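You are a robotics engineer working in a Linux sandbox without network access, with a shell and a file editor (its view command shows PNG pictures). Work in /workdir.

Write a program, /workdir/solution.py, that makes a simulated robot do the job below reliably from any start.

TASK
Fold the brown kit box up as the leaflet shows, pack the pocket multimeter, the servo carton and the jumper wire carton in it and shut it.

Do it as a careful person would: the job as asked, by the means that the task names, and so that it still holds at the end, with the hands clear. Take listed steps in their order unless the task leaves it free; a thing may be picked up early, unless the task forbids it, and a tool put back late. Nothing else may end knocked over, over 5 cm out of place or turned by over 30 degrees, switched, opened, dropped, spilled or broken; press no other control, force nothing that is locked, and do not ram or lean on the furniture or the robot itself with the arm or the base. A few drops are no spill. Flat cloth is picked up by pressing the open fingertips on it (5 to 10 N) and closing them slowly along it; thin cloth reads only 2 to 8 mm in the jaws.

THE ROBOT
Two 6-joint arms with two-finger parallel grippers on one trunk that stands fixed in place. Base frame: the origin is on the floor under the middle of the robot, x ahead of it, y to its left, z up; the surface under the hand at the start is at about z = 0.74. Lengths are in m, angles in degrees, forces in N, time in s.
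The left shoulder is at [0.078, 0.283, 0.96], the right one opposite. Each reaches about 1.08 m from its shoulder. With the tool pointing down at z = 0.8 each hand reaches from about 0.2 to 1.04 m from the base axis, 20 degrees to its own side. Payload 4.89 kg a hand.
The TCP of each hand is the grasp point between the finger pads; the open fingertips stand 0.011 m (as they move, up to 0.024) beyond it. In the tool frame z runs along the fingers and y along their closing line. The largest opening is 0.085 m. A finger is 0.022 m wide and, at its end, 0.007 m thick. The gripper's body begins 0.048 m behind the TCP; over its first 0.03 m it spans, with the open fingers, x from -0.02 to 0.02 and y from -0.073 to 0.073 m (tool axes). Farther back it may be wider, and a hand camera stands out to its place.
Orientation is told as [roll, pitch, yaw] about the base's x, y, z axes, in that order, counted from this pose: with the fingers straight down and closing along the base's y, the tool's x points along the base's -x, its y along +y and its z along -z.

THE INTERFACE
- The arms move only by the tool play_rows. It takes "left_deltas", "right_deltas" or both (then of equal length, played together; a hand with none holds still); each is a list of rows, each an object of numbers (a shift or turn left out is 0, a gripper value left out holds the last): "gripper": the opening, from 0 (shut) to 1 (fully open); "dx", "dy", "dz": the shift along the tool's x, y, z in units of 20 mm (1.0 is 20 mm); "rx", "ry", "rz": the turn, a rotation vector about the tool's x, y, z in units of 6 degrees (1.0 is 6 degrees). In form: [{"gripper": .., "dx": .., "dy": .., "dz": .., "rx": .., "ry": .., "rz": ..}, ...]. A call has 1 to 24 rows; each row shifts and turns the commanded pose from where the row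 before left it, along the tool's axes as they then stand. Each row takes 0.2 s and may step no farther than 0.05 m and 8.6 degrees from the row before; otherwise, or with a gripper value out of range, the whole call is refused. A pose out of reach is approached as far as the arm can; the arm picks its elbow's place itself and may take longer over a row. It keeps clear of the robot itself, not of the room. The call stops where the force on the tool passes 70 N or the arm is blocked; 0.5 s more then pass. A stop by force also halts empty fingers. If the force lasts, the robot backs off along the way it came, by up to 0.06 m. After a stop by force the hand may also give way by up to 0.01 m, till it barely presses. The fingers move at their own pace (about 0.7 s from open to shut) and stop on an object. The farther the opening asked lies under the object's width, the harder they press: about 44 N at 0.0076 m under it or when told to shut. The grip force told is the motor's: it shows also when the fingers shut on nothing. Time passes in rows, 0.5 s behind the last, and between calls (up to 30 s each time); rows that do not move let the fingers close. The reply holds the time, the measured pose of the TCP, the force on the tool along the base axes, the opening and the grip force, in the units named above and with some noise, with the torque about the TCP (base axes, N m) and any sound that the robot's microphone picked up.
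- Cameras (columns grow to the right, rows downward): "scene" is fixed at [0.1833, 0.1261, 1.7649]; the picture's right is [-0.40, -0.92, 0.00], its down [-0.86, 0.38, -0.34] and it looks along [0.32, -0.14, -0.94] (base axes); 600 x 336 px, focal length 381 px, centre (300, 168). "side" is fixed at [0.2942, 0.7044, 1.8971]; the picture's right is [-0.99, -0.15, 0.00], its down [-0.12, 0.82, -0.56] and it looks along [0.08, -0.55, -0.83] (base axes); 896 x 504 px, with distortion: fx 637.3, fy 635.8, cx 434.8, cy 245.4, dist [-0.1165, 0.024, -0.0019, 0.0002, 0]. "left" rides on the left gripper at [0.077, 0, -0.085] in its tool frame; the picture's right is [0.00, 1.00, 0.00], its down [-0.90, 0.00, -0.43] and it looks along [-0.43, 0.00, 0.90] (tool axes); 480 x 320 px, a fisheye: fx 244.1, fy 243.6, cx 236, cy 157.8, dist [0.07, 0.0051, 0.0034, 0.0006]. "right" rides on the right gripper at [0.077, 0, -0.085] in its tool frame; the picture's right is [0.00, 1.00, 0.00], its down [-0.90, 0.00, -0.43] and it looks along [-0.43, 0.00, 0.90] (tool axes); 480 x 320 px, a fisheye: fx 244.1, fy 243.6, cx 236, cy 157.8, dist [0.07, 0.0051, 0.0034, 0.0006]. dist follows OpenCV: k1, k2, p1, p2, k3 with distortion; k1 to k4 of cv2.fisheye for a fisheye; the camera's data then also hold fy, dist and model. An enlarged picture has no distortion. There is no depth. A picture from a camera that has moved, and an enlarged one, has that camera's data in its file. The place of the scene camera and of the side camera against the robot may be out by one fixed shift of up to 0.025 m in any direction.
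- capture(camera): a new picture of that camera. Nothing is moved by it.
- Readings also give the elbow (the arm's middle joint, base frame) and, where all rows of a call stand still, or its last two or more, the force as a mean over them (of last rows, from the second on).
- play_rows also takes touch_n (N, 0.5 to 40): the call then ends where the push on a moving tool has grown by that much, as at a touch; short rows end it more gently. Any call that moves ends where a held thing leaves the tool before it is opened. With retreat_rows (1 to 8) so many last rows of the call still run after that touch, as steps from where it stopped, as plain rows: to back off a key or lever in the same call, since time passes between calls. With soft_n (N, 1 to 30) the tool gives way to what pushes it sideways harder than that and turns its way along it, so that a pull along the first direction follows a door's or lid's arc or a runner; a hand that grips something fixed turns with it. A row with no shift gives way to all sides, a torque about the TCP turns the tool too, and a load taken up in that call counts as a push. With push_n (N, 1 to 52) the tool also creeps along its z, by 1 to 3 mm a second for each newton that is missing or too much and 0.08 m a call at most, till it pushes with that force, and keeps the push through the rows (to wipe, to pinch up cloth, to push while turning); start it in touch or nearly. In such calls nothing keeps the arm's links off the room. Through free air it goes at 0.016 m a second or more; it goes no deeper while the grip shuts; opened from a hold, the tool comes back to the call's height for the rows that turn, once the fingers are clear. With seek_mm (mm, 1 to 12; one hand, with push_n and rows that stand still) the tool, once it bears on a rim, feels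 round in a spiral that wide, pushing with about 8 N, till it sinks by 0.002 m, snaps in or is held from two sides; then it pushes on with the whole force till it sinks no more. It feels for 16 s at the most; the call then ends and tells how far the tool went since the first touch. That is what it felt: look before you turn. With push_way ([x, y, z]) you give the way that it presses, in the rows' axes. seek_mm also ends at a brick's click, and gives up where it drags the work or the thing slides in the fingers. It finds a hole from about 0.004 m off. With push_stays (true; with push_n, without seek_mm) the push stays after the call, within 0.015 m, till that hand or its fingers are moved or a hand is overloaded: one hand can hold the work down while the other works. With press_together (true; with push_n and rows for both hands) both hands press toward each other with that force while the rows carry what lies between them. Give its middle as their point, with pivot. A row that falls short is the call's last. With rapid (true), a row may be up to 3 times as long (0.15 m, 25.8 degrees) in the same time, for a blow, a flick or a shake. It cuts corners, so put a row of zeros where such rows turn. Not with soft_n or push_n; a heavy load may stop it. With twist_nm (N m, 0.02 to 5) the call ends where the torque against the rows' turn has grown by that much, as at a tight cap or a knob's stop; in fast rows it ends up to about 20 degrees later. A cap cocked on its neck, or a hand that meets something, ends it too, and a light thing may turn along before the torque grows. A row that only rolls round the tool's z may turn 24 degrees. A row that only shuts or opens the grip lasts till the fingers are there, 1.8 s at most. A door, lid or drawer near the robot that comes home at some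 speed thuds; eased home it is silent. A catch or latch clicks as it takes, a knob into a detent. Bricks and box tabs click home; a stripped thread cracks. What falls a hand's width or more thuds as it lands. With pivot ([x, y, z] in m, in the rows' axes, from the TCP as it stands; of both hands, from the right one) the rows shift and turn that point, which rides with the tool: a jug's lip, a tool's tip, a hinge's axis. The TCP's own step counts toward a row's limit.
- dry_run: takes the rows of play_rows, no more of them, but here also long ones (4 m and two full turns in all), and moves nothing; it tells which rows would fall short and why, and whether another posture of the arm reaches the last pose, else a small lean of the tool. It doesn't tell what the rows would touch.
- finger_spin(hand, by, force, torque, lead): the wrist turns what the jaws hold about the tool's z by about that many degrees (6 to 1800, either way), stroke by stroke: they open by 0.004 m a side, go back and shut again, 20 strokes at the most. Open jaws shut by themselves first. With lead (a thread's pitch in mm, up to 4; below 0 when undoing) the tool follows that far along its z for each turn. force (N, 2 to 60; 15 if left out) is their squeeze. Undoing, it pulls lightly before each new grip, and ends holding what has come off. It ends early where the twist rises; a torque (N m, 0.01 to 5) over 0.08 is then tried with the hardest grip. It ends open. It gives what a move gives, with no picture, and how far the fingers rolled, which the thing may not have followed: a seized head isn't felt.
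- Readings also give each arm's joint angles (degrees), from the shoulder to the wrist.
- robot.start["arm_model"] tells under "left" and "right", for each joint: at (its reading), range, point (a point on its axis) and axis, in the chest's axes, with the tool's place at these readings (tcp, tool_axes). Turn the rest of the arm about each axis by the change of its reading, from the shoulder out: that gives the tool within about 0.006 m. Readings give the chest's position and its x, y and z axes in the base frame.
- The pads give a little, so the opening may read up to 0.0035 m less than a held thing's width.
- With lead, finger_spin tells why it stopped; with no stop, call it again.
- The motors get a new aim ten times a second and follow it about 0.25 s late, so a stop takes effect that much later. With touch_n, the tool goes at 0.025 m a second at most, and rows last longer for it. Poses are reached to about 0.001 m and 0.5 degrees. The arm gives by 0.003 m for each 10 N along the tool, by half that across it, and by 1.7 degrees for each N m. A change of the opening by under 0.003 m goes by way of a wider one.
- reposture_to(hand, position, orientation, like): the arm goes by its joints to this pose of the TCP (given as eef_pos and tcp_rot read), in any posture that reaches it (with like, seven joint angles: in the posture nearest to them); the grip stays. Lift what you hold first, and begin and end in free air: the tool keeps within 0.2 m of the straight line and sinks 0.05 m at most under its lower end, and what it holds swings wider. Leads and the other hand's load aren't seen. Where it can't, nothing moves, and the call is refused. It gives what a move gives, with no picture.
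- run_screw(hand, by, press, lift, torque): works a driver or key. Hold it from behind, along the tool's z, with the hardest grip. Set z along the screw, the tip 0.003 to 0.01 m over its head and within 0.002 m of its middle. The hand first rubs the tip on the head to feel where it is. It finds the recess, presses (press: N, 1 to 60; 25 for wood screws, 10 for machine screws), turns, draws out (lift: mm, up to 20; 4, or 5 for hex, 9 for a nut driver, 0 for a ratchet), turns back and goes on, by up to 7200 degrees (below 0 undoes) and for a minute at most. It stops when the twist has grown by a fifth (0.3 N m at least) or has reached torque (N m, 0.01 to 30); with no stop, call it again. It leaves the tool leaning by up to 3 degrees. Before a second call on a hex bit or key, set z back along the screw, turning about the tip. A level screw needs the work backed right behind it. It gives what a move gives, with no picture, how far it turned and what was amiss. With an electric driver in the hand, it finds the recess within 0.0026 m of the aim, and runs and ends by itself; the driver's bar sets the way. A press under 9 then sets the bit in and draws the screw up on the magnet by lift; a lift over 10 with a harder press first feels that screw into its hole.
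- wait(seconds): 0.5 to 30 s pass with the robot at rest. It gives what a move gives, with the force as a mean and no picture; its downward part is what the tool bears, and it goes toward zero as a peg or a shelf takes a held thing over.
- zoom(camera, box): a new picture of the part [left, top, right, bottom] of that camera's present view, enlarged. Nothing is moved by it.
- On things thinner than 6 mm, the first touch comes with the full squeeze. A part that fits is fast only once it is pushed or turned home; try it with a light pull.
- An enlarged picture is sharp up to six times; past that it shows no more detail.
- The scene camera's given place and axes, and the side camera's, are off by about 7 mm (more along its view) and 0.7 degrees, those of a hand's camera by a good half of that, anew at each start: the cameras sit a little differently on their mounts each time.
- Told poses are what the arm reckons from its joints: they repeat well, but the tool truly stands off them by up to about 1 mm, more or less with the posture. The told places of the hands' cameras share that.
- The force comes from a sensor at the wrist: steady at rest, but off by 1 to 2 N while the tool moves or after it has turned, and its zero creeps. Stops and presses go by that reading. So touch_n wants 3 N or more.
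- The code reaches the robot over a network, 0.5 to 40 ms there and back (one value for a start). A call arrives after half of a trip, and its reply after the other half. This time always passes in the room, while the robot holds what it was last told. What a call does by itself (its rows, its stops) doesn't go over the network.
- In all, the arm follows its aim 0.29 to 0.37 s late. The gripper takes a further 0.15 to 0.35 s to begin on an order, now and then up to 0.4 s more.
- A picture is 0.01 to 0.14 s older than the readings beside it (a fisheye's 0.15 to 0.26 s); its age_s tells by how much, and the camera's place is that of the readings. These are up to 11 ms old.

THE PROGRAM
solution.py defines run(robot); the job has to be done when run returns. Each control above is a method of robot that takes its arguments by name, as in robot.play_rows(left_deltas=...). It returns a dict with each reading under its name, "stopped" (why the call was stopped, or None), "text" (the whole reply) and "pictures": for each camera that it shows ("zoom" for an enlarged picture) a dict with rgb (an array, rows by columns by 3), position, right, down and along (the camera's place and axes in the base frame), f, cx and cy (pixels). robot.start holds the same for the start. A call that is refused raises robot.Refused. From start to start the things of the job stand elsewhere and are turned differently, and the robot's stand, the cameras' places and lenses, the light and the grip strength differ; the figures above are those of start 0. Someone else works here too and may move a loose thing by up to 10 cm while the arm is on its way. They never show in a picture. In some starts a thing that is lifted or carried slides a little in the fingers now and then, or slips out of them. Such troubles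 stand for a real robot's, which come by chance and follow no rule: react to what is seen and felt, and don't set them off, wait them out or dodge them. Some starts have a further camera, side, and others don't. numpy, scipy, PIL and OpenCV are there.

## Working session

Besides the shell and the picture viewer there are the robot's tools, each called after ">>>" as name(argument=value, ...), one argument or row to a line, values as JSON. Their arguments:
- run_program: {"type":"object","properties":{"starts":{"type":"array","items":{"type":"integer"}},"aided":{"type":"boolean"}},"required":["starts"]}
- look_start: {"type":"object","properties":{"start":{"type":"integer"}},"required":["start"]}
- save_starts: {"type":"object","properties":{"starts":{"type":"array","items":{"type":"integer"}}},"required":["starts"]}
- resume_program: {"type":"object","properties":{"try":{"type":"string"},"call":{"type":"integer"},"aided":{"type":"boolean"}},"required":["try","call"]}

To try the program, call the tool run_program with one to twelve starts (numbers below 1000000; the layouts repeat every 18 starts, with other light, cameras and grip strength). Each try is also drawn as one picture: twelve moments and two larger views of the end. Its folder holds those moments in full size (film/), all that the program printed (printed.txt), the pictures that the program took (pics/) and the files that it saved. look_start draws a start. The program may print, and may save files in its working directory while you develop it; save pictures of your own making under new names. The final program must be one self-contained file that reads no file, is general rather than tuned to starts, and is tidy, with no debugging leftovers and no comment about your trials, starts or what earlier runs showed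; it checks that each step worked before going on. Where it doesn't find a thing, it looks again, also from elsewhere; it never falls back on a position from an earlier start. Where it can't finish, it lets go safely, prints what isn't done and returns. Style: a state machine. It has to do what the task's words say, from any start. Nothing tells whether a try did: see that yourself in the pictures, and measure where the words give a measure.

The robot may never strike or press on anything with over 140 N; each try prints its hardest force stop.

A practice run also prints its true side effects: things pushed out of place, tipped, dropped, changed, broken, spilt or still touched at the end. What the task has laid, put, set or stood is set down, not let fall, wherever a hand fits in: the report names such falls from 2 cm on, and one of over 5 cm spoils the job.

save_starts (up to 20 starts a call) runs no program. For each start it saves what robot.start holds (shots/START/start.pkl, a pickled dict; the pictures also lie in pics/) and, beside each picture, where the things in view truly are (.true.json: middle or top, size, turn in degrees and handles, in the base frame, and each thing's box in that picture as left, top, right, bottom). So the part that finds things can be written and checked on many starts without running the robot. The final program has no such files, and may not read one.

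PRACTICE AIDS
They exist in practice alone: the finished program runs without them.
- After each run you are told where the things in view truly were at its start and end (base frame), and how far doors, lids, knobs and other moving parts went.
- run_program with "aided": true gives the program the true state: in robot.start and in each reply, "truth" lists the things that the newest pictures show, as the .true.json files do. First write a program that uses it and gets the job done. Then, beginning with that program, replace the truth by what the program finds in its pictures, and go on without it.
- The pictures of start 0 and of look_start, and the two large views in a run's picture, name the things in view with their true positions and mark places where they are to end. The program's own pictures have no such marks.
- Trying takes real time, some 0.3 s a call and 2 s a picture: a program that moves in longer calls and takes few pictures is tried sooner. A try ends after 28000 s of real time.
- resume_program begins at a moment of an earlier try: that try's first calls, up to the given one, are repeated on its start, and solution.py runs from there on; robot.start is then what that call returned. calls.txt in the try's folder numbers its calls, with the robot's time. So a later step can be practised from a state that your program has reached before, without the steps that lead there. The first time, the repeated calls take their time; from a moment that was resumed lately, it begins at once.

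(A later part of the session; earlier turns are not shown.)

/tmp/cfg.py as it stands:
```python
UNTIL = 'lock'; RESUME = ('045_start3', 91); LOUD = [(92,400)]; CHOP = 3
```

```bash
cd /workdir/runs; cat 046_start3/log.txt | cut -c1-150
```

```text
== front call=92 t=191.8
    93 l[  0.8 197.5  22.2] e[ 0.8 -0.5  0.2] F[-4. -1.  2.] w0.0 inner=0 top=-0 front=1
    94 l[  0.5 197.6   6.4] e[ 0.5 -0.4  0.4] F[-3. -1.  3.] w0.0 inner=0 top=-0 front=1
    95 l[  0.7 192.3   0.7] e[0.7 5.9 0.4] F[-4. 16.  7.] w0.0 inner=0 top=-0 front=1
    96 l[  0.9 190.8  10.5] e[ 1.   5.9 -0.9] F[-2. 16.  3.] w0.0 inner=3 top=3 front=3
    97 l[  0.9 186.1  22.2] e[0.9 5.4 0.4] F[-4. 17.  6.] w0.0 inner=13 top=13 front=0
    98 l[  0.9 178.8  32.8] e[0.9 5.  2.1] F[-3. 17. 11.] w0.0 inner=27 top=16 front=-0
    99 l[  0.9 199.2   1.5] e[ 0.8  0.3 -0. ] F[-3. -0.  3.] w0.0 inner=9 top=3 front=-0
    100 l[  0.5 185.9   9.4] e[0.5 1.9 0.1] F[-3.  5.  1.] w0.0 inner=13 top=6 front=2
    101 l[  0.3 176.3  21.7] e[ 0.3  0.4 -0.1] F[-2.  2.  0.] w0.0 inner=16 top=9 front=9
    102 l[  0.1 164.2  41.2] e[ 0.1  0.1 -0.2] F[-0. -0. -2.] w0.0 inner=18 top=11 front=20
    103 l[  0.4 146.4  62.1] e[0.4 0.6 0.6] F[-1.  1. -1.] w0.0 inner=18 top=11 front=37
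    104 l[  0.2 122.4  75.5] e[0.2 0.2 0. ] F[-2.  1. -0.] w0.0 inner=18 top=11 front=56
    105 l[ 0.4 96.8 82.7] e[0.4 1.3 0.6] F[-1.  1.  0.] w0.0 inner=16 top=10 front=75
    106 l[ 0.5 87.3 83.2] e[0.5 1.  0.7] F[-2.  1.  0.] w0.0 inner=16 top=10 front=81
    107 l[ 0.2 82.8 85.9] e[0.2 1.  0.8] F[-0.  1.  2.] w0.0 inner=14 top=8 front=85
    108 l[ 0.6 68.9 80.3] e[0.6 0.9 0.6] F[-0.  2.  3.] w0.0 inner=20 top=13 front=91
    109 l[ 0.8 58.9 72.6] e[0.8 1.1 2. ] F[-2.  2.  6.] w0.0 inner=26 top=26 front=92
    110 l[ 0.9 52.  60.7] e[ 0.9 -0.2  2.2] F[-2.  0.  6.] w0.0 inner=26 top=49 front=92
    111 l[ 0.9 50.6 54.7] e[ 0.8 -1.4  9.8] F[-5.  0. 24.] w0.0 inner=27 top=63 front=91
    113 l[-0.  62.5 75.6] e[-0.1  0.6  0.5] F[-2. -1.  1.] w0.0 inner=14 top=59 front=72
    114 l[  0.  118.8 103.6] e[-0.  -0.2 -0.1] F[-1. -2.  0.] w0.0 inner=12 top=47 front=52
    115 l[ -0.1 190.7 219. ] e[-0.   0.7 -1. ] F[-4. -0.  2.] w0.0 front=52 inner=12 top=47
[117] l box 388,-208,-0.8 m0.90 err [ 0.8 -2.8] -0.2 front=55/52 top=45/47
== roll call=117 t=233.2
    118 l[ -0.  101.8  72. ] e[-0.   0.1  0.4] F[-2. -2.  2.] w85.2 inner=12 top=47 front=52
    119 l[ 0.1 83.5 58.9] e[ 0.1 -0.2  0.3] F[-2. -2.  1.] w85.2 inner=12 top=47 front=52
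    120 l[ 0.1 51.7 64.2] e[0.1 0.  0.6] F[-1.  2.  3.] w85.2 inner=12 top=46 front=86
    121 l[-0.1 68.1 50.1] e[-0.1  3.1 -1.2] F[-3.  9.  2.] w60.9 inner=16 top=56 front=69
    123 l[-0.1 65.9 39.9] e[-0.   3.1 -1.9] F[-4.  8.  2.] w54.3 inner=22 top=74 front=68
    125 l[-0.  63.8 32.7] e[ 0.1 -0.3  0.7] F[-5.  0.  6.] w53.1 inner=25 top=83 front=74
    127 l[ 0.1 64.4 27.5] e[ 0.1 -0.1  7. ] F[-10.   4.  20.] w51.9 inner=43 top=75 front=77
    129 l[ 0.3 63.5  8.8] e[ 0.3 -1.5 -0.8] F[-5. -5.  4.] w39.6 inner=91 front=84 top=48
   NOTE 131 ['stopped in row 3 (left hand): the held thing left the tool; the commanded pose is now the measured one']
    131 l[ 0.4 67.1  8.7] e[ 0.4 -1.8 -0.5] F[-6. -3.  3.] w29.1 inner=96 front=88 top=59
    132 l[ 0.3 68.8  7.7] e[ 0.3 -0.3 -1.4] F[-4. -5.  0.] w26.7 r[  1.2 -42.6   8.7] e[ 2.1 -1.  12.2] F[-0.  2. 49.] w0.0 inner=98 front=88 top=61
    133 l[-0.3 73.9  9.1] e[-0.4  0.4 -0.6] F[-5. -4.  1.] w18.3 front=89 inner=104 top=68
    134 l[-0.3 75.3  9.1] e[-0.4 -4.4 -0.4] F[ -4. -21.  -0.] w13.2 front=90 inner=106 top=70
    135 l[-0.4 79.3  9.4] e[-0.5 -7.9  0.8] F[ -4. -32.   3.] w11.1 inner=108 front=90 top=70
== lock call=136 t=267.4
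```

```bash
cd /workdir/dev; ls -la; wc -l s?.py dv.py; cat go.sh mk.sh; cat s1.py
```

```text
total 224
drwxr-xr-x 2 agent agent  4096 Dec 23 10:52 .
drwxr-xr-x 8 agent agent  4096 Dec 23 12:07 ..
-rw-r--r-- 1 agent agent  3100 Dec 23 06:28 arm.py
-rw-r--r-- 1 agent agent  1008 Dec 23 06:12 cam.py
-rw-r--r-- 1 agent agent  6382 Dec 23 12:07 dv.py
-rw-r--r-- 1 agent agent  1888 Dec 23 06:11 e1.py
-rw-r--r-- 1 agent agent   578 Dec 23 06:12 e2.py
-rw-r--r-- 1 agent agent  1435 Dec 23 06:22 e3.py
-rw-r--r-- 1 agent agent  2225 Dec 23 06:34 e4.py
-rw-r--r-- 1 agent agent  1667 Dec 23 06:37 e5.py
-rw-r--r-- 1 agent agent  5319 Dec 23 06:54 fake.py
-rw-r--r-- 1 agent agent  6380 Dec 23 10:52 fake2.py
-rw-r--r-- 1 agent agent   250 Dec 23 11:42 fakehook.py
-rwxr-xr-x 1 agent agent   278 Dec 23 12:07 go.sh
-rw-r--r-- 1 agent agent 19474 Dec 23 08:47 job1.py
-rw-r--r-- 1 agent agent   708 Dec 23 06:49 lay.py
-rw-r--r-- 1 agent agent  2804 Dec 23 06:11 lib0.py
-rw-r--r-- 1 agent agent  5700 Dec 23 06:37 lib1.py
-rw-r--r-- 1 agent agent  7473 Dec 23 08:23 lib2.py
-rwxr-xr-x 1 agent agent    93 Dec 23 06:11 mk.sh
-rw-r--r-- 1 agent agent   694 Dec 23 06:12 mont.py
-rw-r--r-- 1 agent agent   363 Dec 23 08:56 r.py
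-rw-r--r-- 1 agent agent  1025 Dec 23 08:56 room.py
-rw-r--r-- 1 agent agent  8798 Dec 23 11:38 s1.py
-rw-r--r-- 1 agent agent 14255 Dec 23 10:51 s2.py
-rw-r--r-- 1 agent agent  6239 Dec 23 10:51 s3.py
-rw-r--r-- 1 agent agent 25268 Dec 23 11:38 s4.py
-rw-r--r-- 1 agent agent 10406 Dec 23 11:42 s5.py
-rw-r--r-- 1 agent agent  2722 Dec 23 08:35 scan.py
-rw-r--r-- 1 agent agent  1370 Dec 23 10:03 scan2.py
-rw-r--r-- 1 agent agent   767 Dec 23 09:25 t_survey.py
-rw-r--r-- 1 agent agent  2483 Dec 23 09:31 vt.py
  219 s1.py
  287 s2.py
  115 s3.py
  518 s4.py
  202 s5.py
  100 dv.py
 1441 total
#!/bin/bash
# [LOUD='(a,b),'] go.sh UNTIL [run call]
cd /workdir/dev
if [ -n "$2" ]; then R="('$2', $3)"; else R=None; fi
echo "UNTIL = '$1'; RESUME = $R; LOUD = [$LOUD]; CHOP = ${CHOP:-0}" > /tmp/cfg.py
./mk.sh s1.py s2.py s3.py s4.py $(ls s5.py 2>/dev/null) /tmp/cfg.py dv.py
#!/bin/bash
cd /workdir/dev; cat "$@" > ../solution.py; python3 -m py_compile ../solution.py
"""Folds the kit box, packs the multimeter and the two cartons in it and shuts it.

Lengths are in mm and angles in degrees. The box frame has its origin on the table under the
middle of the base panel, v towards the front wall (the lid lies at -v), u across and z up.
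"""
import re
from collections import Counter, namedtuple

import cv2
import numpy as np
from scipy.optimize import least_squares, minimize
from scipy.spatial.transform import Rotation

LEFT, RIGHT = "left", "right"
TABLE = 740.0
OPEN = 85.0
DOWN = np.diag([-1.0, 1.0, -1.0])
MID_YAW = {LEFT: -40.0, RIGHT: 30.0}

Way = namedtuple("Way", "pos rot width")


class Setback(Exception):
    """A step did not go as planned."""


# ---------------------------------------------------------------------------- geometry

def vec(*values):
    return np.array(values, float)


def sind(angle):
    return np.sin(np.radians(angle))


def cosd(angle):
    return np.cos(np.radians(angle))


def wrap(angle, period=360.0):
    return (angle + period / 2) % period - period / 2


def turn(axes, angles):
    return Rotation.from_euler(axes, angles, degrees=True).as_matrix()


def tool(yaw, lean_u=0.0, lean_v=0.0):
    """Tool axes with the fingers down, turned by yaw, the wrist leaning towards +u and +v."""
    return turn("YXZ", (lean_u, -lean_v, yaw)) @ DOWN


def tip_length(width):
    """How far the fingertips stand beyond the TCP at an opening."""
    return 23.5 + 57.15 * (np.sqrt(1 - (width / 114.3 - 0.1115) ** 2) - 0.9938)


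class Frame:
    """A pose on the table."""

    def __init__(self, x, y, yaw):
        self.x, self.y, self.yaw = x, y, yaw
        self.origin, self.rot = vec(x, y, TABLE), turn("z", yaw)

    def world(self, points):
        return self.origin + np.asarray(points, float) @ self.rot.T

    def local(self, points):
        return (np.asarray(points, float) - self.origin) @ self.rot

    def tip(self, point, yaw, lean=(0, 0), edge=(0, 0), width=0.0):
        """The waypoint that puts a spot of the fingers' end at a point.

        The spot lies off the middle by edge, counted along u and v before the tool leans.
        """
        rot = self.rot @ tool(yaw, *lean)
        spot = vec(*edge, 0) @ tool(yaw) + vec(0, 0, tip_length(width))
        return Way(self.world(point) - rot @ spot, rot, width)


# ---------------------------------------------------------------------------- motion

class Hands:
    """Moves both hands through waypoints and keeps their readings."""

    def __init__(self, robot):
        self.robot, self.reading, self.clicks = robot, robot.start, 0
        self.aim = {hand: self.pose(hand) for hand in (LEFT, RIGHT)}
        self.checks, self.halted = {LEFT: 10, RIGHT: 10}, set()

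    def call(self, name, **arguments):
        reply = getattr(self.robot, name)(**arguments)
        if "left_eef_pos" in reply:
            self.reading = reply
        for line in reply["text"].splitlines():
            if "heard" in line:
                self.clicks += line.count("click")
        return reply

    def pose(self, hand):
        return Way(1000 * vec(*self.reading[hand + "_eef_pos"]),
                   turn("xyz", self.reading[hand + "_tcp_rot"]) @ DOWN,
                   1000 * self.reading[hand + "_width"])

    def tip(self, hand):
        pose = self.pose(hand)
        return pose.pos + pose.rot[:, 2] * tip_length(pose.width)

    def force(self, hand):
        return vec(*self.reading[hand + "_wrist_force"])

    def wait(self, seconds):
        self.call("wait", seconds=seconds)

    def relax(self, hand):
        """Takes the place where the hand stands as its aim."""
        self.aim[hand] = self.pose(hand)._replace(width=self.aim[hand].width)
        self.checks[hand] = 0
        self.halted.add(hand)

    def settle(self, hand):
        """Corrects the aim of a hand that rests in free air, for a stop leaves it uncertain."""
        self.checks[hand] += 1
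        pose, aim = self.pose(hand), self.aim[hand]
        error = Rotation.from_matrix(pose.rot @ aim.rot.T).as_rotvec()
        rot = Rotation.from_rotvec(error / self.checks[hand]).as_matrix() @ aim.rot
        self.aim[hand] = Way(pose.pos, rot, aim.width)

    def _divide(self, hand, ways, step, swing):
        """Cuts a path into steps, turning the way round that the wrist allows."""
        def angles(way):
            lean_u, lean_v, yaw = Rotation.from_matrix(way.rot @ DOWN).as_euler("YXZ", degrees=True)
            return vec(lean_u, lean_v, MID_YAW[hand] + wrap(yaw - MID_YAW[hand]))

        last, steps = self.aim[hand], []
        for way in ways:
            shift, start = way.pos - last.pos, angles(last)
            spin = angles(way) - start
            sweep = np.hypot(abs(spin[0]) + abs(spin[2]), spin[1])
            count = max(1, int(np.ceil(max(np.linalg.norm(shift) / step, sweep / swing))))
            for share in np.arange(1, count + 1) / count:
                steps.append(Way(last.pos + share * shift,
                                 turn("YXZ", start + share * spin) @ DOWN, way.width))
            last = way
        return steps

    def _rows(self, hand, steps):
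        last, rows = self.aim[hand], []
        for way in steps:
            shift = last.rot.T @ (way.pos - last.pos) / 20
            spin = np.degrees(Rotation.from_matrix(last.rot.T @ way.rot).as_rotvec()) / 6
            row = dict(zip(("dx", "dy", "dz", "rx", "ry", "rz"), map(float, (*shift, *spin))))
            if abs(way.width - last.width) >= 3.2 or hand in self.halted:
                self.halted.discard(hand)
                row["gripper"] = float(np.clip(way.width / OPEN, 0, 1))
            else:
                way = way._replace(width=last.width)
            rows.append(row)
            last = way
        return rows, last

    def attempt(self, left=(), right=(), step=45.0, swing=8.4, slips=3, **options):
        """Plays the paths of both hands together; returns why they stopped early, or None.

        Card that slips in the jaws stops a call too; so many times the paths are taken up again.
        """
        plan = {hand: self._divide(hand, ways, step, swing)
                for hand, ways in ((LEFT, left), (RIGHT, right)) if len(ways)}
        count = max(map(len, plan.values()))
        plan = {hand: steps + steps[-1:] * (count - len(steps)) for hand, steps in plan.items()}
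        for first in range(0, count, 24):
            batch = {hand: self._rows(hand, steps[first:first + 24]) for hand, steps in plan.items()}
            reply = self.call("play_rows", **options,
                              **{hand + "_deltas": rows for hand, (rows, _) in batch.items()})
            for hand, (_, last) in batch.items():
                self.aim[hand] = last
            if reply["stopped"]:
                row = re.search(r"row (\d+)", reply["stopped"])
                done = first + int(row[1]) - 1 if row else first
                rest = {hand: plan[hand][done:] if hand in plan else [aim] for hand, aim in self.aim.items()}
                for hand in self.aim:
                    self.relax(hand)
                if slips and "left the tool" in reply["stopped"]:
                    return self.attempt(**rest, step=step, swing=swing, slips=slips - 1, **options)
                return reply["stopped"]
            for hand in plan:
                if hand + " hand out of reach" in reply["text"]:
                    self.relax(hand)
        return None

    def both(self, left=(), right=(), **options):
        stopped = self.attempt(left, right, **options)
        if stopped:
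            raise Setback("a move was stopped: " + stopped)

    def move(self, hand, ways, **options):
        self.both(**{hand: ways}, **options)

    def grip(self, hand, width, rows=6):
        self.move(hand, [self.aim[hand]._replace(width=width)] * rows)

    def body(self, hand):
        """Spheres that cover a hand's fingers, then the rest of its arm up to the elbow."""
        pose = self.pose(hand)
        fingers = [(pose.pos + pose.rot @ vec(0, side * (pose.width / 2 + out), z), radius)
                   for side in (1, -1) for out, z, radius in
                   ((4, tip_length(pose.width) - 8, 15), (6, -12, 17), (12, -30, 22), (14, -50, 28))]
        wrist = pose.pos - 250 * pose.rot[:, 2]
        arm = [(pose.pos + pose.rot @ vec(x, 0, z), 50) for x, z in
               ((0, -75), (60, -100), (0, -120), (0, -165), (0, -210))]
        elbow = 1000 * vec(*self.reading[hand + "_elbow"])
        return fingers, arm + [(point, 110) for point in np.linspace(wrist, elbow, 6)]

    def raised(self, hand, height):
        """The hand's aim, lifted if need be till the TCP is so high over the table."""
        aim = self.aim[hand]
        return aim._replace(pos=vec(*aim.pos[:2], max(aim.pos[2], TABLE + height)))
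```

```bash
cd /workdir/dev; cat s4.py
```

```text
# ---------------------------------------------------------------------------- the job

FINGER = 11.0
TRAVEL, CARRY = 110.0, 75.0
SIDE_YAW = {NEAR: -180, FAR: 0}
FOUND = 0.6

# How an item is held (its sizes across and along the jaws, the turn of its own axes to the
# jaws') and its slot in the box (u, v and the direction of the jaws' x).
Grip = namedtuple("Grip", "across along turn slot")
GRIP = {METER: Grip(54, 90, 90, (-45, -24, -90)),
        JUMPER: Grip(38, 86, 0, (42, -30, 0)),
        SERVO: Grip(66, 44, 90, (36, 33, -90))}
STEPS = ("survey", "square", "sides", "ears", "front", "roll", "lock", "slide", "back", "wings", "flap",
         "lift", "pack", "stow", "shut")
CREASES = {"sides": [("side", NEAR), ("side", FAR)],
           "ears": [("ear", side, end) for side in (NEAR, FAR) for end in (1, -1)],
           "front": ["front", "top"], "roll": ["front", "top", "inner"], "lock": ["front", "top", "inner"],
           "back": ["back", "flap"], "wings": [("wing", NEAR), ("wing", FAR)], "flap": ["flap"],
           "lift": ["back"], "shut": ["back", "lid", "flap"]}
RETRIES = 4
NOMINAL = {"front": 90.0, "top": 90.0, "inner": 90.0}


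def other(hand):
    return LEFT if hand == RIGHT else RIGHT


class Cell:
    """What the robot knows of the box and the items, and the skills that the steps share."""

    def __init__(self, robot):
        self.hands = Hands(robot)
        self.mounts = {LEFT: np.zeros(6), RIGHT: np.zeros(6)}
        self.colours = {}
        self.box, self.folds, self.items = None, {}, {}
        self.pressing, self.waiting, self.held = {}, list(ITEMS), None
        self.troubled, self.setbacks = None, Counter()

    # -- seeing

    def pictures(self, *hands):
        """Takes pictures once the arms have come to rest."""
        self.hands.wait(0.5)
        views = []
        for hand in hands:
            self.hands.settle(hand)
            picture = self.hands.call("capture", camera=hand)["pictures"][hand]
            view = View(picture, hand, self.hands.body(hand)[0] + sum(self.hands.body(other(hand)), []))
            view.set_mount(self.mounts[hand])
            if hand in self.colours:
                view.table, view.card = self.colours[hand]
            views.append(view)
        return views

    def read_box(self, view, scan):
        """Fits the box to a picture; the creases in scan may stand anywhere in their ranges."""
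        def attempt(box):
            folds = dict(self.folds)
            for name, angles in 2 * list(scan.items()):
                folds[name] = search_fold(view, box, folds, name, angles)
            return fit_box([view], box, folds, [name for name in folds if name not in self.fixed()])

        sighting = attempt(self.box)
        if sighting.match < 0.6:
            found = search_box(view, self.box, self.folds, np.arange(-48, 49, 3.0))
            found = search_box(view, found, self.folds, np.arange(-6, 7, 2.0))
            sighting = max(sighting, attempt(found), key=lambda result: result.match)
        return sighting

    def fixed(self):
        return NOMINAL if self.folds.get("inner") == 90 else ()

    def look(self, hand, v, scan=None, u=0.0, height=220.0):
        """Looks at the box from above, from a second place too if need be."""
        yaw = -90 if hand == LEFT else 90
        for rise in (0, 70):
            self.hands.move(hand, [self.hands.raised(hand, TRAVEL + 20),
                                   self.box.tip((u, v - rise * yaw / 180, height + rise), yaw)])
            self.pressing.pop(hand, None)
            view, = self.pictures(hand)
            sighting = self.read_box(view, scan or {})
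            if sighting.match >= 0.55:
                self.box, self.folds = sighting.box, sighting.folds
                return view
        raise Setback("the box is not to be seen as expected")

    # -- shared skills

    def clear(self, *hands, height=TRAVEL + 20):
        self.hands.both(**{hand: [self.hands.raised(hand, height)] for hand in hands})
        for hand in hands:
            self.pressing.pop(hand, None)

    def hold(self, hand, u, v, lean=None, over=TRAVEL):
        """Presses a panel on the table with the shut fingers, leaning away from the other hand."""
        if self.pressing.get(hand) == (u, v):
            return
        yaw = -90 if hand == LEFT else 90
        lean = lean or (0, -35 * np.sign(yaw))

        def at(z):
            return self.box.tip((u, v, z), yaw, lean, (0, FINGER * np.sign(lean[1])))

        self.hands.move(hand, [self.hands.raised(hand, over), at(over), at(12)])
        self.hands.move(hand, [at(-10)], step=5)
        if self.box.local(self.hands.pose(hand).pos - at(CARD).pos + self.box.origin)[2] > 6:
            raise Setback("the holding finger stands on something")
        self.pressing[hand] = (u, v)
        self.folds.pop("base", None)
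        if v < BACK_V and "back" in self.folds:
            self.folds["base"] = self.folds["back"]

    def pry(self, hand, reach, depth):
        """Bends a flat panel up by the friction of a fingertip that pushes on its edge.

        reach(x, z) is the waypoint for the finger's face at x out from the crease and z up.
        """
        self.hands.move(hand, [self.hands.raised(hand, TRAVEL), reach(-20, 90), reach(depth + 6, 22),
                               reach(depth + 6, 6), reach(depth + 6, 6)])
        self.hands.settle(hand)
        self.hands.move(hand, [reach(depth + 6, 0.3), reach(depth - 6, 0.3)], step=3)
        self.hands.move(hand, [reach((depth - 6) * cosd(angle), (depth - 6) * sind(angle) + 0.3)
                               for angle in range(5, 46, 5)])

    def flip(self, hand, name, along, depth, yaw, top, dwell, leans):
        """Folds a side panel up, and so far beyond upright that it springs back to upright."""
        panel = PANELS[name]
        out = panel.out[:2]
        hinge = panel.hinge[:2] * np.abs(out) + along * np.abs(out[::-1])

        def reach(x, z, share=0.0):
            lean = vec(*leans[0]) * (1 - share) + vec(*leans[1]) * share
            return self.box.tip((*(hinge + out * x), z + 7 * abs(sind(leans[0][1])) * (1 - share)),
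                                yaw, lean, -FINGER * out)

        def arc(angle):
            share = np.interp(angle, (50, 90), (0, 1))
            if angle <= 90:
                radius = depth - np.interp(angle, (30, 60), (4, 1.5))
                return reach(radius * cosd(angle) + 1.5 * sind(angle), radius * sind(angle) - 6.5, share)
            radius = depth - 9
            return reach(radius * cosd(angle) + 1.5 * sind(angle),
                         1.5 + radius * sind(angle) - 1.5 * cosd(angle), share)

        if self.folds.get(name, 0) < 15:
            self.pry(hand, reach, depth)
            approach = [reach(depth - 3, 0.67 * depth), reach(depth + 7, 0.5 * depth)]
        else:
            approach = [self.hands.raised(hand, TRAVEL), reach(-20, 90), reach(depth, depth + 6),
                        reach(depth + 7, 30)]
        self.hands.move(hand, approach + [reach(depth + 7, 7)], step=12)
        angles = (20, 20, 27, 34, 41, 48, 55, 62, 70, 80, 90, *np.linspace(100, top, 2 + (top - 100) // 9))
        self.hands.move(hand, [arc(angle) for angle in angles], step=7)
        if dwell:
            self.hands.wait(dwell)
        self.hands.move(hand, [arc(angle) for angle in np.linspace(top, 95, 4)]
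                        + [reach(18, depth - 3, 1), reach(16, depth + 10, 1), reach(-20, 90, 1)], step=15)

    def swing(self, hand, path, angles, pull):
        """Leads the pinched lid round the back crease, keeping it just taut; returns the new pull."""
        for start, end in zip(angles, angles[1:]):
            self.hands.move(hand, [path(angle, pull) for angle in np.linspace(start, end, 5)[1:]], step=22)
            outward = self.box.rot @ vec(0, -cosd(end), sind(end))
            give = (self.hands.pose(hand).pos - self.hands.aim[hand].pos) @ outward
            pull += np.clip(give + 1.5, -5, 2)
        return pull

    def expect(self, name, least):
        if self.folds.get(name, 0) < least:
            raise Setback(f"{name} stands at {self.folds.get(name, 0):.0f} degrees only")


class Job(Cell):
    """The state machine. Each state does one step, checks it and names the next state."""

    def survey(self):
        """Finds the blank, the items and the free room, and calibrates the hand cameras."""
        hands, ahead = self.hands, Frame(400, 0, 0)
        self.clear(LEFT, RIGHT, height=370)
        for shift in (-60, -200, 120):
            hands.both([ahead.tip((0, shift + 190, 350), 0, (8, 0), width=OPEN)],
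                       [ahead.tip((0, shift - 190, 350), 0, (8, 0), width=OPEN)])
            views = self.pictures(LEFT, RIGHT)
            colours = {view.hand: learn_colours(view) for view in views}
            if None in colours.values():
                continue
            for view in views:
                view.table, view.card = colours[view.hand]
            guess = search_box(views[1], Frame(420, shift - 100, 0), {}, np.arange(-180, 180, 4.0))
            sighting = fit_box(views, guess, {}, mounts=dict(self.mounts))
            if sighting.match > 0.6:
                break
        else:
            raise Setback("the blank was not found")
        self.colours, middle = colours, Frame(sighting.box.x, sighting.box.y, 0)
        hands.both([middle.tip((0, 140, 300), -90, width=OPEN)], [middle.tip((0, -240, 300), 90, width=OPEN)])
        views += self.pictures(LEFT, RIGHT)
        hands.both([middle.tip((130, 240, 300), 0, (20, 0), width=OPEN)],
                   [middle.tip((130, -120, 280), 0, (20, 0), width=OPEN)])
        views += self.pictures(LEFT, RIGHT)
        sighting = fit_box(views, sighting.box, {}, mounts=self.mounts)
        if sighting.match < 0.7:
            raise Setback("the pictures of the blank disagree")
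        self.box = sighting.box
        for item in ITEMS:
            self.items[item] = self.find_loose(item, views[-2::-2])
        depth = free_depth(views, self.box) or self.box.x + 200
        nearest = min(self.footprint(item)[:, 1].min() for item in ITEMS)
        self.workplace = Frame(min(depth - 200, 475), min(nearest - 215, -130), 0)
        return "square"

    def find_loose(self, item, views):
        """Finds an item beside the box in the given pictures, else in new ones from other places."""
        def search(view):
            return find_item(view, item, (self.box.x + 30, self.box.y + 200), 330)

        for view in views:
            find = search(view)
            if find.match > FOUND:
                return find.pose
        for u, v, yaw in ((20, 250, 0), (150, 250, 0), (40, 330, -90), (40, 200, -90), (-40, 230, -150)):
            place = Frame(self.box.x, self.box.y, 0).tip((u, v, 280), yaw, width=OPEN)
            self.hands.move(LEFT, [self.hands.raised(LEFT, 200), place])
            find = search(*self.pictures(LEFT))
            if find.match > FOUND:
                return find.pose
        raise Setback(f"the {item.name} was not found")

    def footprint(self, item):
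        steps = np.linspace(-0.5, 0.5, 7)
        return self.items[item].world([(x * item.size[0], y * item.size[1], 0) for x in steps for y in steps])

    def square(self):
        """Draws the blank with two fingertips to where both hands can work on it."""
        def fingers(pose, z):
            return (pose.tip((0, 30 if "front" in self.folds else 165, z), -90, (0, 10), (0, FINGER)),
                    pose.tip((45, -190, z), 90, (0, -10), (0, -FINGER)))

        for _ in range(7):
            box, goal = self.box, self.workplace
            shift, spin = goal.origin - box.origin, wrap(goal.yaw - box.yaw)
            if abs(shift[0]) < 10 and abs(shift[1]) < 14 and abs(spin) < 3.5:
                return "sides"
            shift *= min(1.15, 90 / np.linalg.norm(shift))
            spin = np.clip(1.4 * spin, -24, 24)
            poses = [Frame(*(box.origin + share * shift)[:2], box.yaw + share * spin)
                     for share in np.linspace(0, 1, 10)]
            self.hands.both(*zip(fingers(box, 200), fingers(box, 15)))
            self.hands.both(*zip(fingers(box, -2)), step=4)
            self.hands.both(*zip(*(fingers(pose, -2) for pose in poses[1:])))
            self.hands.both(*zip(fingers(poses[-1], 10), fingers(poses[-1], 200)))
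            self.box = Frame(*(box.origin + 0.85 * shift)[:2], box.yaw + 0.6 * spin)
            self.look(LEFT, 100, height=260)
        raise Setback("the blank could not be drawn into place")

    def steady(self, hand, u, v, look_v, lean=None):
        """Holds the box down with one hand and makes sure with the other that it lies as thought."""
        if self.pressing.get(hand) != (u, v):
            before = self.box
            self.hold(hand, u, v, lean)
            self.look(other(hand), look_v)
            if np.linalg.norm(self.box.world((u, v, 0)) - before.world((u, v, 0))) > 12:
                raise Setback("the box has been moved")

    def sides(self):
        """Leaflet step 2."""
        for side in (NEAR, FAR):
            name = "side", side
            if self.folds.get(name, 0) < 78:
                self.steady(RIGHT, 0, -10, 90)
                self.flip(LEFT, name, 20, WALL, SIDE_YAW[side], 160, 10, ((3 if side == NEAR else 0, 0), (0, 12)))
                self.folds.update({name: 91, ("ear", side, 1): -28, ("ear", side, -1): -28})
                self.look(LEFT, 90, {name: np.arange(0, 111, 5), ("ear", side, 1): np.arange(-50, 21, 5)})
                self.expect(name, 78)
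        return "ears"

    def ears(self):
        """Leaflet step 3. The outer finger pushes low down, so that the side does not tip in."""
        for side, end in ((FAR, -1), (NEAR, -1), (NEAR, 1), (FAR, 1)):
            name = "ear", side, end
            if self.folds.get(name, 0) > 60:
                continue
            look_v = 90 if end > 0 else -10
            if end > 0:
                self.steady(RIGHT, 0, -50, look_v)
            elif side == FAR:
                self.steady(RIGHT, 0, -200, look_v)
            else:
                self.steady(RIGHT, 50, -190, look_v, (20, -10))

            def arc(angle, z=12, gap=0):
                along = vec(-side * sind(angle), end * cosd(angle))
                behind = vec(side * cosd(angle), end * sind(angle))
                spot = (vec(side * SIDE_U, end * EAR_V) + 38 * along
                        + behind * (CARD / 2 + gap + np.abs(behind) @ (7, FINGER)))
                return self.box.tip((*spot, z), -90, (0, 4), (side * 42, 0), 70)

            self.hands.move(LEFT, [self.hands.raised(LEFT, TRAVEL), arc(90, 85), arc(20, 58),
                                   arc(-42, 55, 8), arc(-42, 12, 8)])
            self.hands.move(LEFT, [arc(angle) for angle in np.linspace(-42, 170, 16)], step=12)
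            self.hands.move(LEFT, [arc(angle) for angle in np.linspace(170, 70, 6)]
                            + [arc(60, 12, 5), arc(60, 80, 5)], step=20)
            self.folds[name] = 87
            self.look(LEFT, look_v, {name: np.arange(-40, 101, 7)})
            self.expect(name, 60)
        return "front"

    def front(self):
        """Leaflet step 4, and the first bend of the two creases that step 5 rolls over."""
        hands = self.hands
        if self.folds.get("front", 0) > 35 and self.folds.get("top", 0) > 30:
            return "roll"
        self.steady(RIGHT, 0, -50, 150)

        def reach(v, z, lean=0):
            return self.box.tip((0, v, z), -90, (0, lean), (0, -FINGER))

        def raising(angle):
            lean, under = np.interp(angle, (5, 25), (5, 35)), np.interp(angle, (5, 25), (6, 10))
            radius = np.interp(angle, (5, 25, 60), (95, 96, 97))
            return reach(FRONT_V + radius * cosd(angle) + 1.5 * sind(angle) - under * sind(lean),
                         radius * sind(angle) - under * cosd(lean), lean)

        def bending(angle):
            v, z = FRONT_V - 6.6 * sind(angle / 2), 49.7 + 6.6 * cosd(angle / 2)
            return reach(v - 36 * sind(angle) + 1.5 * cosd(angle), z + 36 * cosd(angle) + 1.5 * sind(angle),
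                         np.interp(angle, (30, 100), (35, 5)))

        if folded(self.folds)["inner"][:, 2].max() < 14:
            self.pry(LEFT, lambda x, z: reach(132 + x, z), 49)
            hands.move(LEFT, [reach(175, 30), reach(188, 25), reach(188, 2.5, 5)], step=12)
        else:
            hands.move(LEFT, [hands.raised(LEFT, TRAVEL), reach(188, TRAVEL), reach(188, 2.5, 5)])
        hands.move(LEFT, [raising(angle) for angle in (*np.linspace(5, 25, 7), *np.linspace(30, 90, 12))], step=10)
        hands.move(LEFT, [bending(angle) for angle in np.linspace(0, 105, 15)], step=10)
        hands.wait(6)
        hands.move(LEFT, [bending(angle) for angle in (90, 70, 50, 30)] + [reach(110, 110, 35)], step=15)
        self.folds.update(front=50, top=53, inner=9)
        self.look(LEFT, 190, {"front": np.arange(0, 81, 5), "top": np.arange(0, 81, 5)})
        self.expect("front", 35)
        self.expect("top", 30)
        return "roll"

    def roll(self):
        """Leaflet step 5: the jaws close round the front wall and roll the inner wall down."""
        hands = self.hands
        self.steady(RIGHT, 0, -50, 190)
        hands.clicks = 0

        def outer(v, z, lean, width=OPEN):
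            return self.box.tip((0, v, z), -180, (0, lean), (0, width / 2), width)

        hands.move(LEFT, [outer(135, 140, 30), outer(135, 100, 45), outer(130, 40, 48), outer(112, 27, 48)])
        hands.move(LEFT, [outer(95, 31, 48), outer(80, 32, 48)], step=6)
        for z, lean, width in ((32, 46, 50), (31, 26, 42), (27, 8, 34), (18, 0, 34), (9, 0, 34),
                               (9, 0, 26), (9, 4, 18), (9, 6, 10), (9, 4, 0)):
            way = outer(80.5 + max(0, 20 - width) / 4 + max(0, 28 - z) / 12, z, lean, width)
            hands.move(LEFT, [way] * 3, step=7, swing=5)
            if abs(hands.pose(LEFT).width - width) > 4:
                hands.wait(1)
        if hands.pose(LEFT).width > 14:
            raise Setback("the inner wall did not roll down")
        return "lock"

    def lock(self):
        """Brings the tabs over their slots and presses them home till both have clicked."""
        hands = self.hands
        self.steady(RIGHT, 0, -50, 150)

        def astride(u, z, lean=0, width=0.0):
            return self.box.tip((u, 78, z), -180, (0, lean), width=width)

        for u in (0, 0, 45, -45):
            if hands.pose(LEFT).width < 1 or hands.tip(LEFT)[2] > TABLE + 30:
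                hands.move(LEFT, [hands.raised(LEFT, TRAVEL), astride(u, 80, 0, 34), astride(u, 8, 0, 34)])
            for lean in (0, -3, -6):
                hands.move(LEFT, [astride(u, 8, lean)] * 7)
            hands.move(LEFT, [astride(u, 8, -6, 34)] * 5 + [astride(u, 8, 0, 34), astride(u, 80, 0, 34)])
            hands.move(LEFT, [self.box.tip((u, 79, z), -90) for z in (80, 58)])
            hands.move(LEFT, [self.box.tip((u, 79, z), -90) for z in (50, 47, 44, 41, 38, 38, 38)], step=4)
            self.note("seat")
            self.clear(LEFT)
            if hands.clicks >= 2:
                self.folds.update(NOMINAL)
                self.look(LEFT, 130)
                return "slide"
        raise Setback("the tabs did not click into their slots")

    def slide(self):
        """Draws the box towards the items, so that the left hand can reach round the lid."""
        hands = self.hands
        self.clear(RIGHT)
        hands.move(RIGHT, [self.box.tip((0, -270, 200), 90)])
        room = np.concatenate([self.grasp_room(item) for item in ITEMS])
        room = room[np.abs(room[:, 0] - self.workplace.x) < 115]
        goal = Frame(self.workplace.x + 8, room[:, 1].min(initial=60) - 90, 0)
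        if abs(goal.y - self.box.y) > 15 or abs(goal.x - self.box.x) > 12 or abs(self.box.yaw) > 4:
            hands.move(LEFT, [self.box.tip((0, 78, z), -180, width=30) for z in (100, 20)])
            hands.grip(LEFT, 0)
            if not 4 < hands.pose(LEFT).width < 14:
                raise Setback("the front wall is not between the fingers")
            hands.move(LEFT, [goal.tip((0, 78, 21), -180)], step=20)
            self.box = goal
            hands.grip(LEFT, 30, 4)
            self.look(LEFT, 130)
        return "back"

    def grasp_room(self, item):
        """Points round an item and round the fingers that will take it."""
        across, along = GRIP[item].across / 2, GRIP[item].along / 2
        steps = np.linspace(-1, 1, 7)
        return self.grasp_frame(item).world(
            [(x * half_x, y * half_y, 0) for half_x, half_y in ((along, across), (16, across + 40))
             for x in steps for y in steps])

    def grasp_frame(self, item):
        """The item's frame, turned so that the jaws close along its y."""
        pose = self.items[item]
        return Frame(pose.x, pose.y, pose.yaw + GRIP[item].turn)

    def back(self):
        """Leaflet step 6: the back wall is creased upright, led by the lid's flap.

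        It is then laid down again, for the wings and the flap are folded against the table.
        """
        hands = self.hands
        self.steady(LEFT, 0, -190, -270)

        def reach(x, z):
            return self.box.tip((0, FLAP_V - x, z), 90, edge=(0, FINGER))

        def fork(v, z, width=30):
            return self.box.tip((0, v, z), 0, (0, -45), (0, -width / 2), width)

        def path(angle, pull):
            lean, radius = np.interp(angle, (0, 90), (-45, 20)), BACK_V - FLAP_V + pull
            return self.box.tip((0, BACK_V - radius * cosd(angle) + 17 * sind(lean),
                                 1.5 + radius * sind(angle) + 17 * cosd(lean)), 0, (0, lean))

        if self.folds.get("flap", 0) < 12:
            self.pry(RIGHT, reach, 40)
            hands.move(RIGHT, [reach(37, 27), reach(50, 27), reach(50, 60)])
            self.folds["flap"] = 16
        hands.move(RIGHT, [fork(-345, 70)])
        self.hold(LEFT, 0, -5)
        hands.move(RIGHT, [fork(-335, 7)])
        hands.move(RIGHT, [fork(-312, 6.5), fork(-296, 11)], step=6)
        hands.move(RIGHT, [fork(-296, 11, 15)] * 3 + [path(0, 0)] * 5)
        if hands.pose(RIGHT).width < 0.8:
            raise Setback("the flap is not between the fingers")
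        pull = self.swing(RIGHT, path, (0, 6, 18, 34, 52, 72, 92), 0.0)
        self.note("back up")
        self.swing(RIGHT, path, (92, 70, 48, 28, 12, 0), pull)
        hands.wait(6)
        hands.move(RIGHT, [fork(-296, 11)] * 4 + [fork(-325, 12), fork(-345, 30), fork(-345, 90)], step=12)
        self.folds["flap"] = 25
        self.look(RIGHT, -270, {"back": np.arange(0, 41, 4), "flap": np.arange(0, 81, 5)})
        return "wings"

    def wings(self):
        """Leaflet step 7, the two wings."""
        name = "wing", NEAR
        if self.folds.get(name, 0) < 82:
            self.clear(LEFT)
            self.hands.move(LEFT, [self.box.tip((0, -30, 150), -90)])
            self.steady(RIGHT, 60, -205, -60, (30, 0))
            self.flip(LEFT, name, -190, 40, -180, 162, 8, ((2, 11), (0, 12)))
            self.folds[name] = 94
            self.look(LEFT, -60, {name: np.arange(0, 116, 5)})
            self.expect(name, 82)
        name = "wing", FAR
        if self.folds.get(name, 0) < 82:
            self.clear(RIGHT)
            self.hands.move(RIGHT, [self.box.tip((60, -290, 150), 90)])
            self.steady(LEFT, -20, -165, -270)
            self.flip(RIGHT, name, -245, 40, 0, 162, 8, ((0, 0), (0, -12)))
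            self.folds[name] = 94
            self.look(RIGHT, -270, {name: np.arange(0, 116, 5)})
            self.expect(name, 82)
        return "flap"

    def flap(self):
        """Leaflet step 7, the flap."""
        if self.folds.get("flap", 0) < 42:
            self.steady(LEFT, -20, -165, -270)
            self.flip(RIGHT, "flap", 0, 40, 90, 115, 0, ((0, 0), (0, 0)))
            self.folds["flap"] = 56
            self.look(RIGHT, -270, {"flap": np.arange(0, 91, 5)})
            self.expect("flap", 42)
        return "lift"

    def lift(self):
        """Stands the back wall and the lid up again by the flap."""
        hands = self.hands
        self.clear(RIGHT)
        self.steady(LEFT, 0, -5, -270)

        def path(angle, pull, width=0.0, up=0.0):
            lean, radius = np.interp(angle, (15, 90), (0, 35)), BACK_V - FLAP_V + pull
            return self.box.tip((0, BACK_V - radius * cosd(angle) + 12 * sind(lean),
                                 1.5 + up + radius * sind(angle) + 12 * cosd(lean)), 0, (0, lean), width=width)

        hands.move(RIGHT, [path(0, 8, 60, 80), path(0, 8, 60)])
        hands.move(RIGHT, [path(0, 0)] * 8)
        if hands.pose(RIGHT).width < 0.8:
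            raise Setback("the flap is not between the fingers")
        pull = self.swing(RIGHT, path, (0, 6, 18, 34, 52, 72, 90), 0.0)
        hands.wait(5)
        self.note("lid up")
        pull = self.swing(RIGHT, path, (90, 70, 52), pull)
        hands.move(RIGHT, [path(52, pull, 60)] * 4 + [path(52, pull, 60, 70)])
        self.folds["back"] = 40
        self.look(RIGHT, -290, {"back": np.arange(0, 71, 4)}, height=300)
        self.expect("back", 22)
        self.look(LEFT, 20, height=170)
        return "pack"
```

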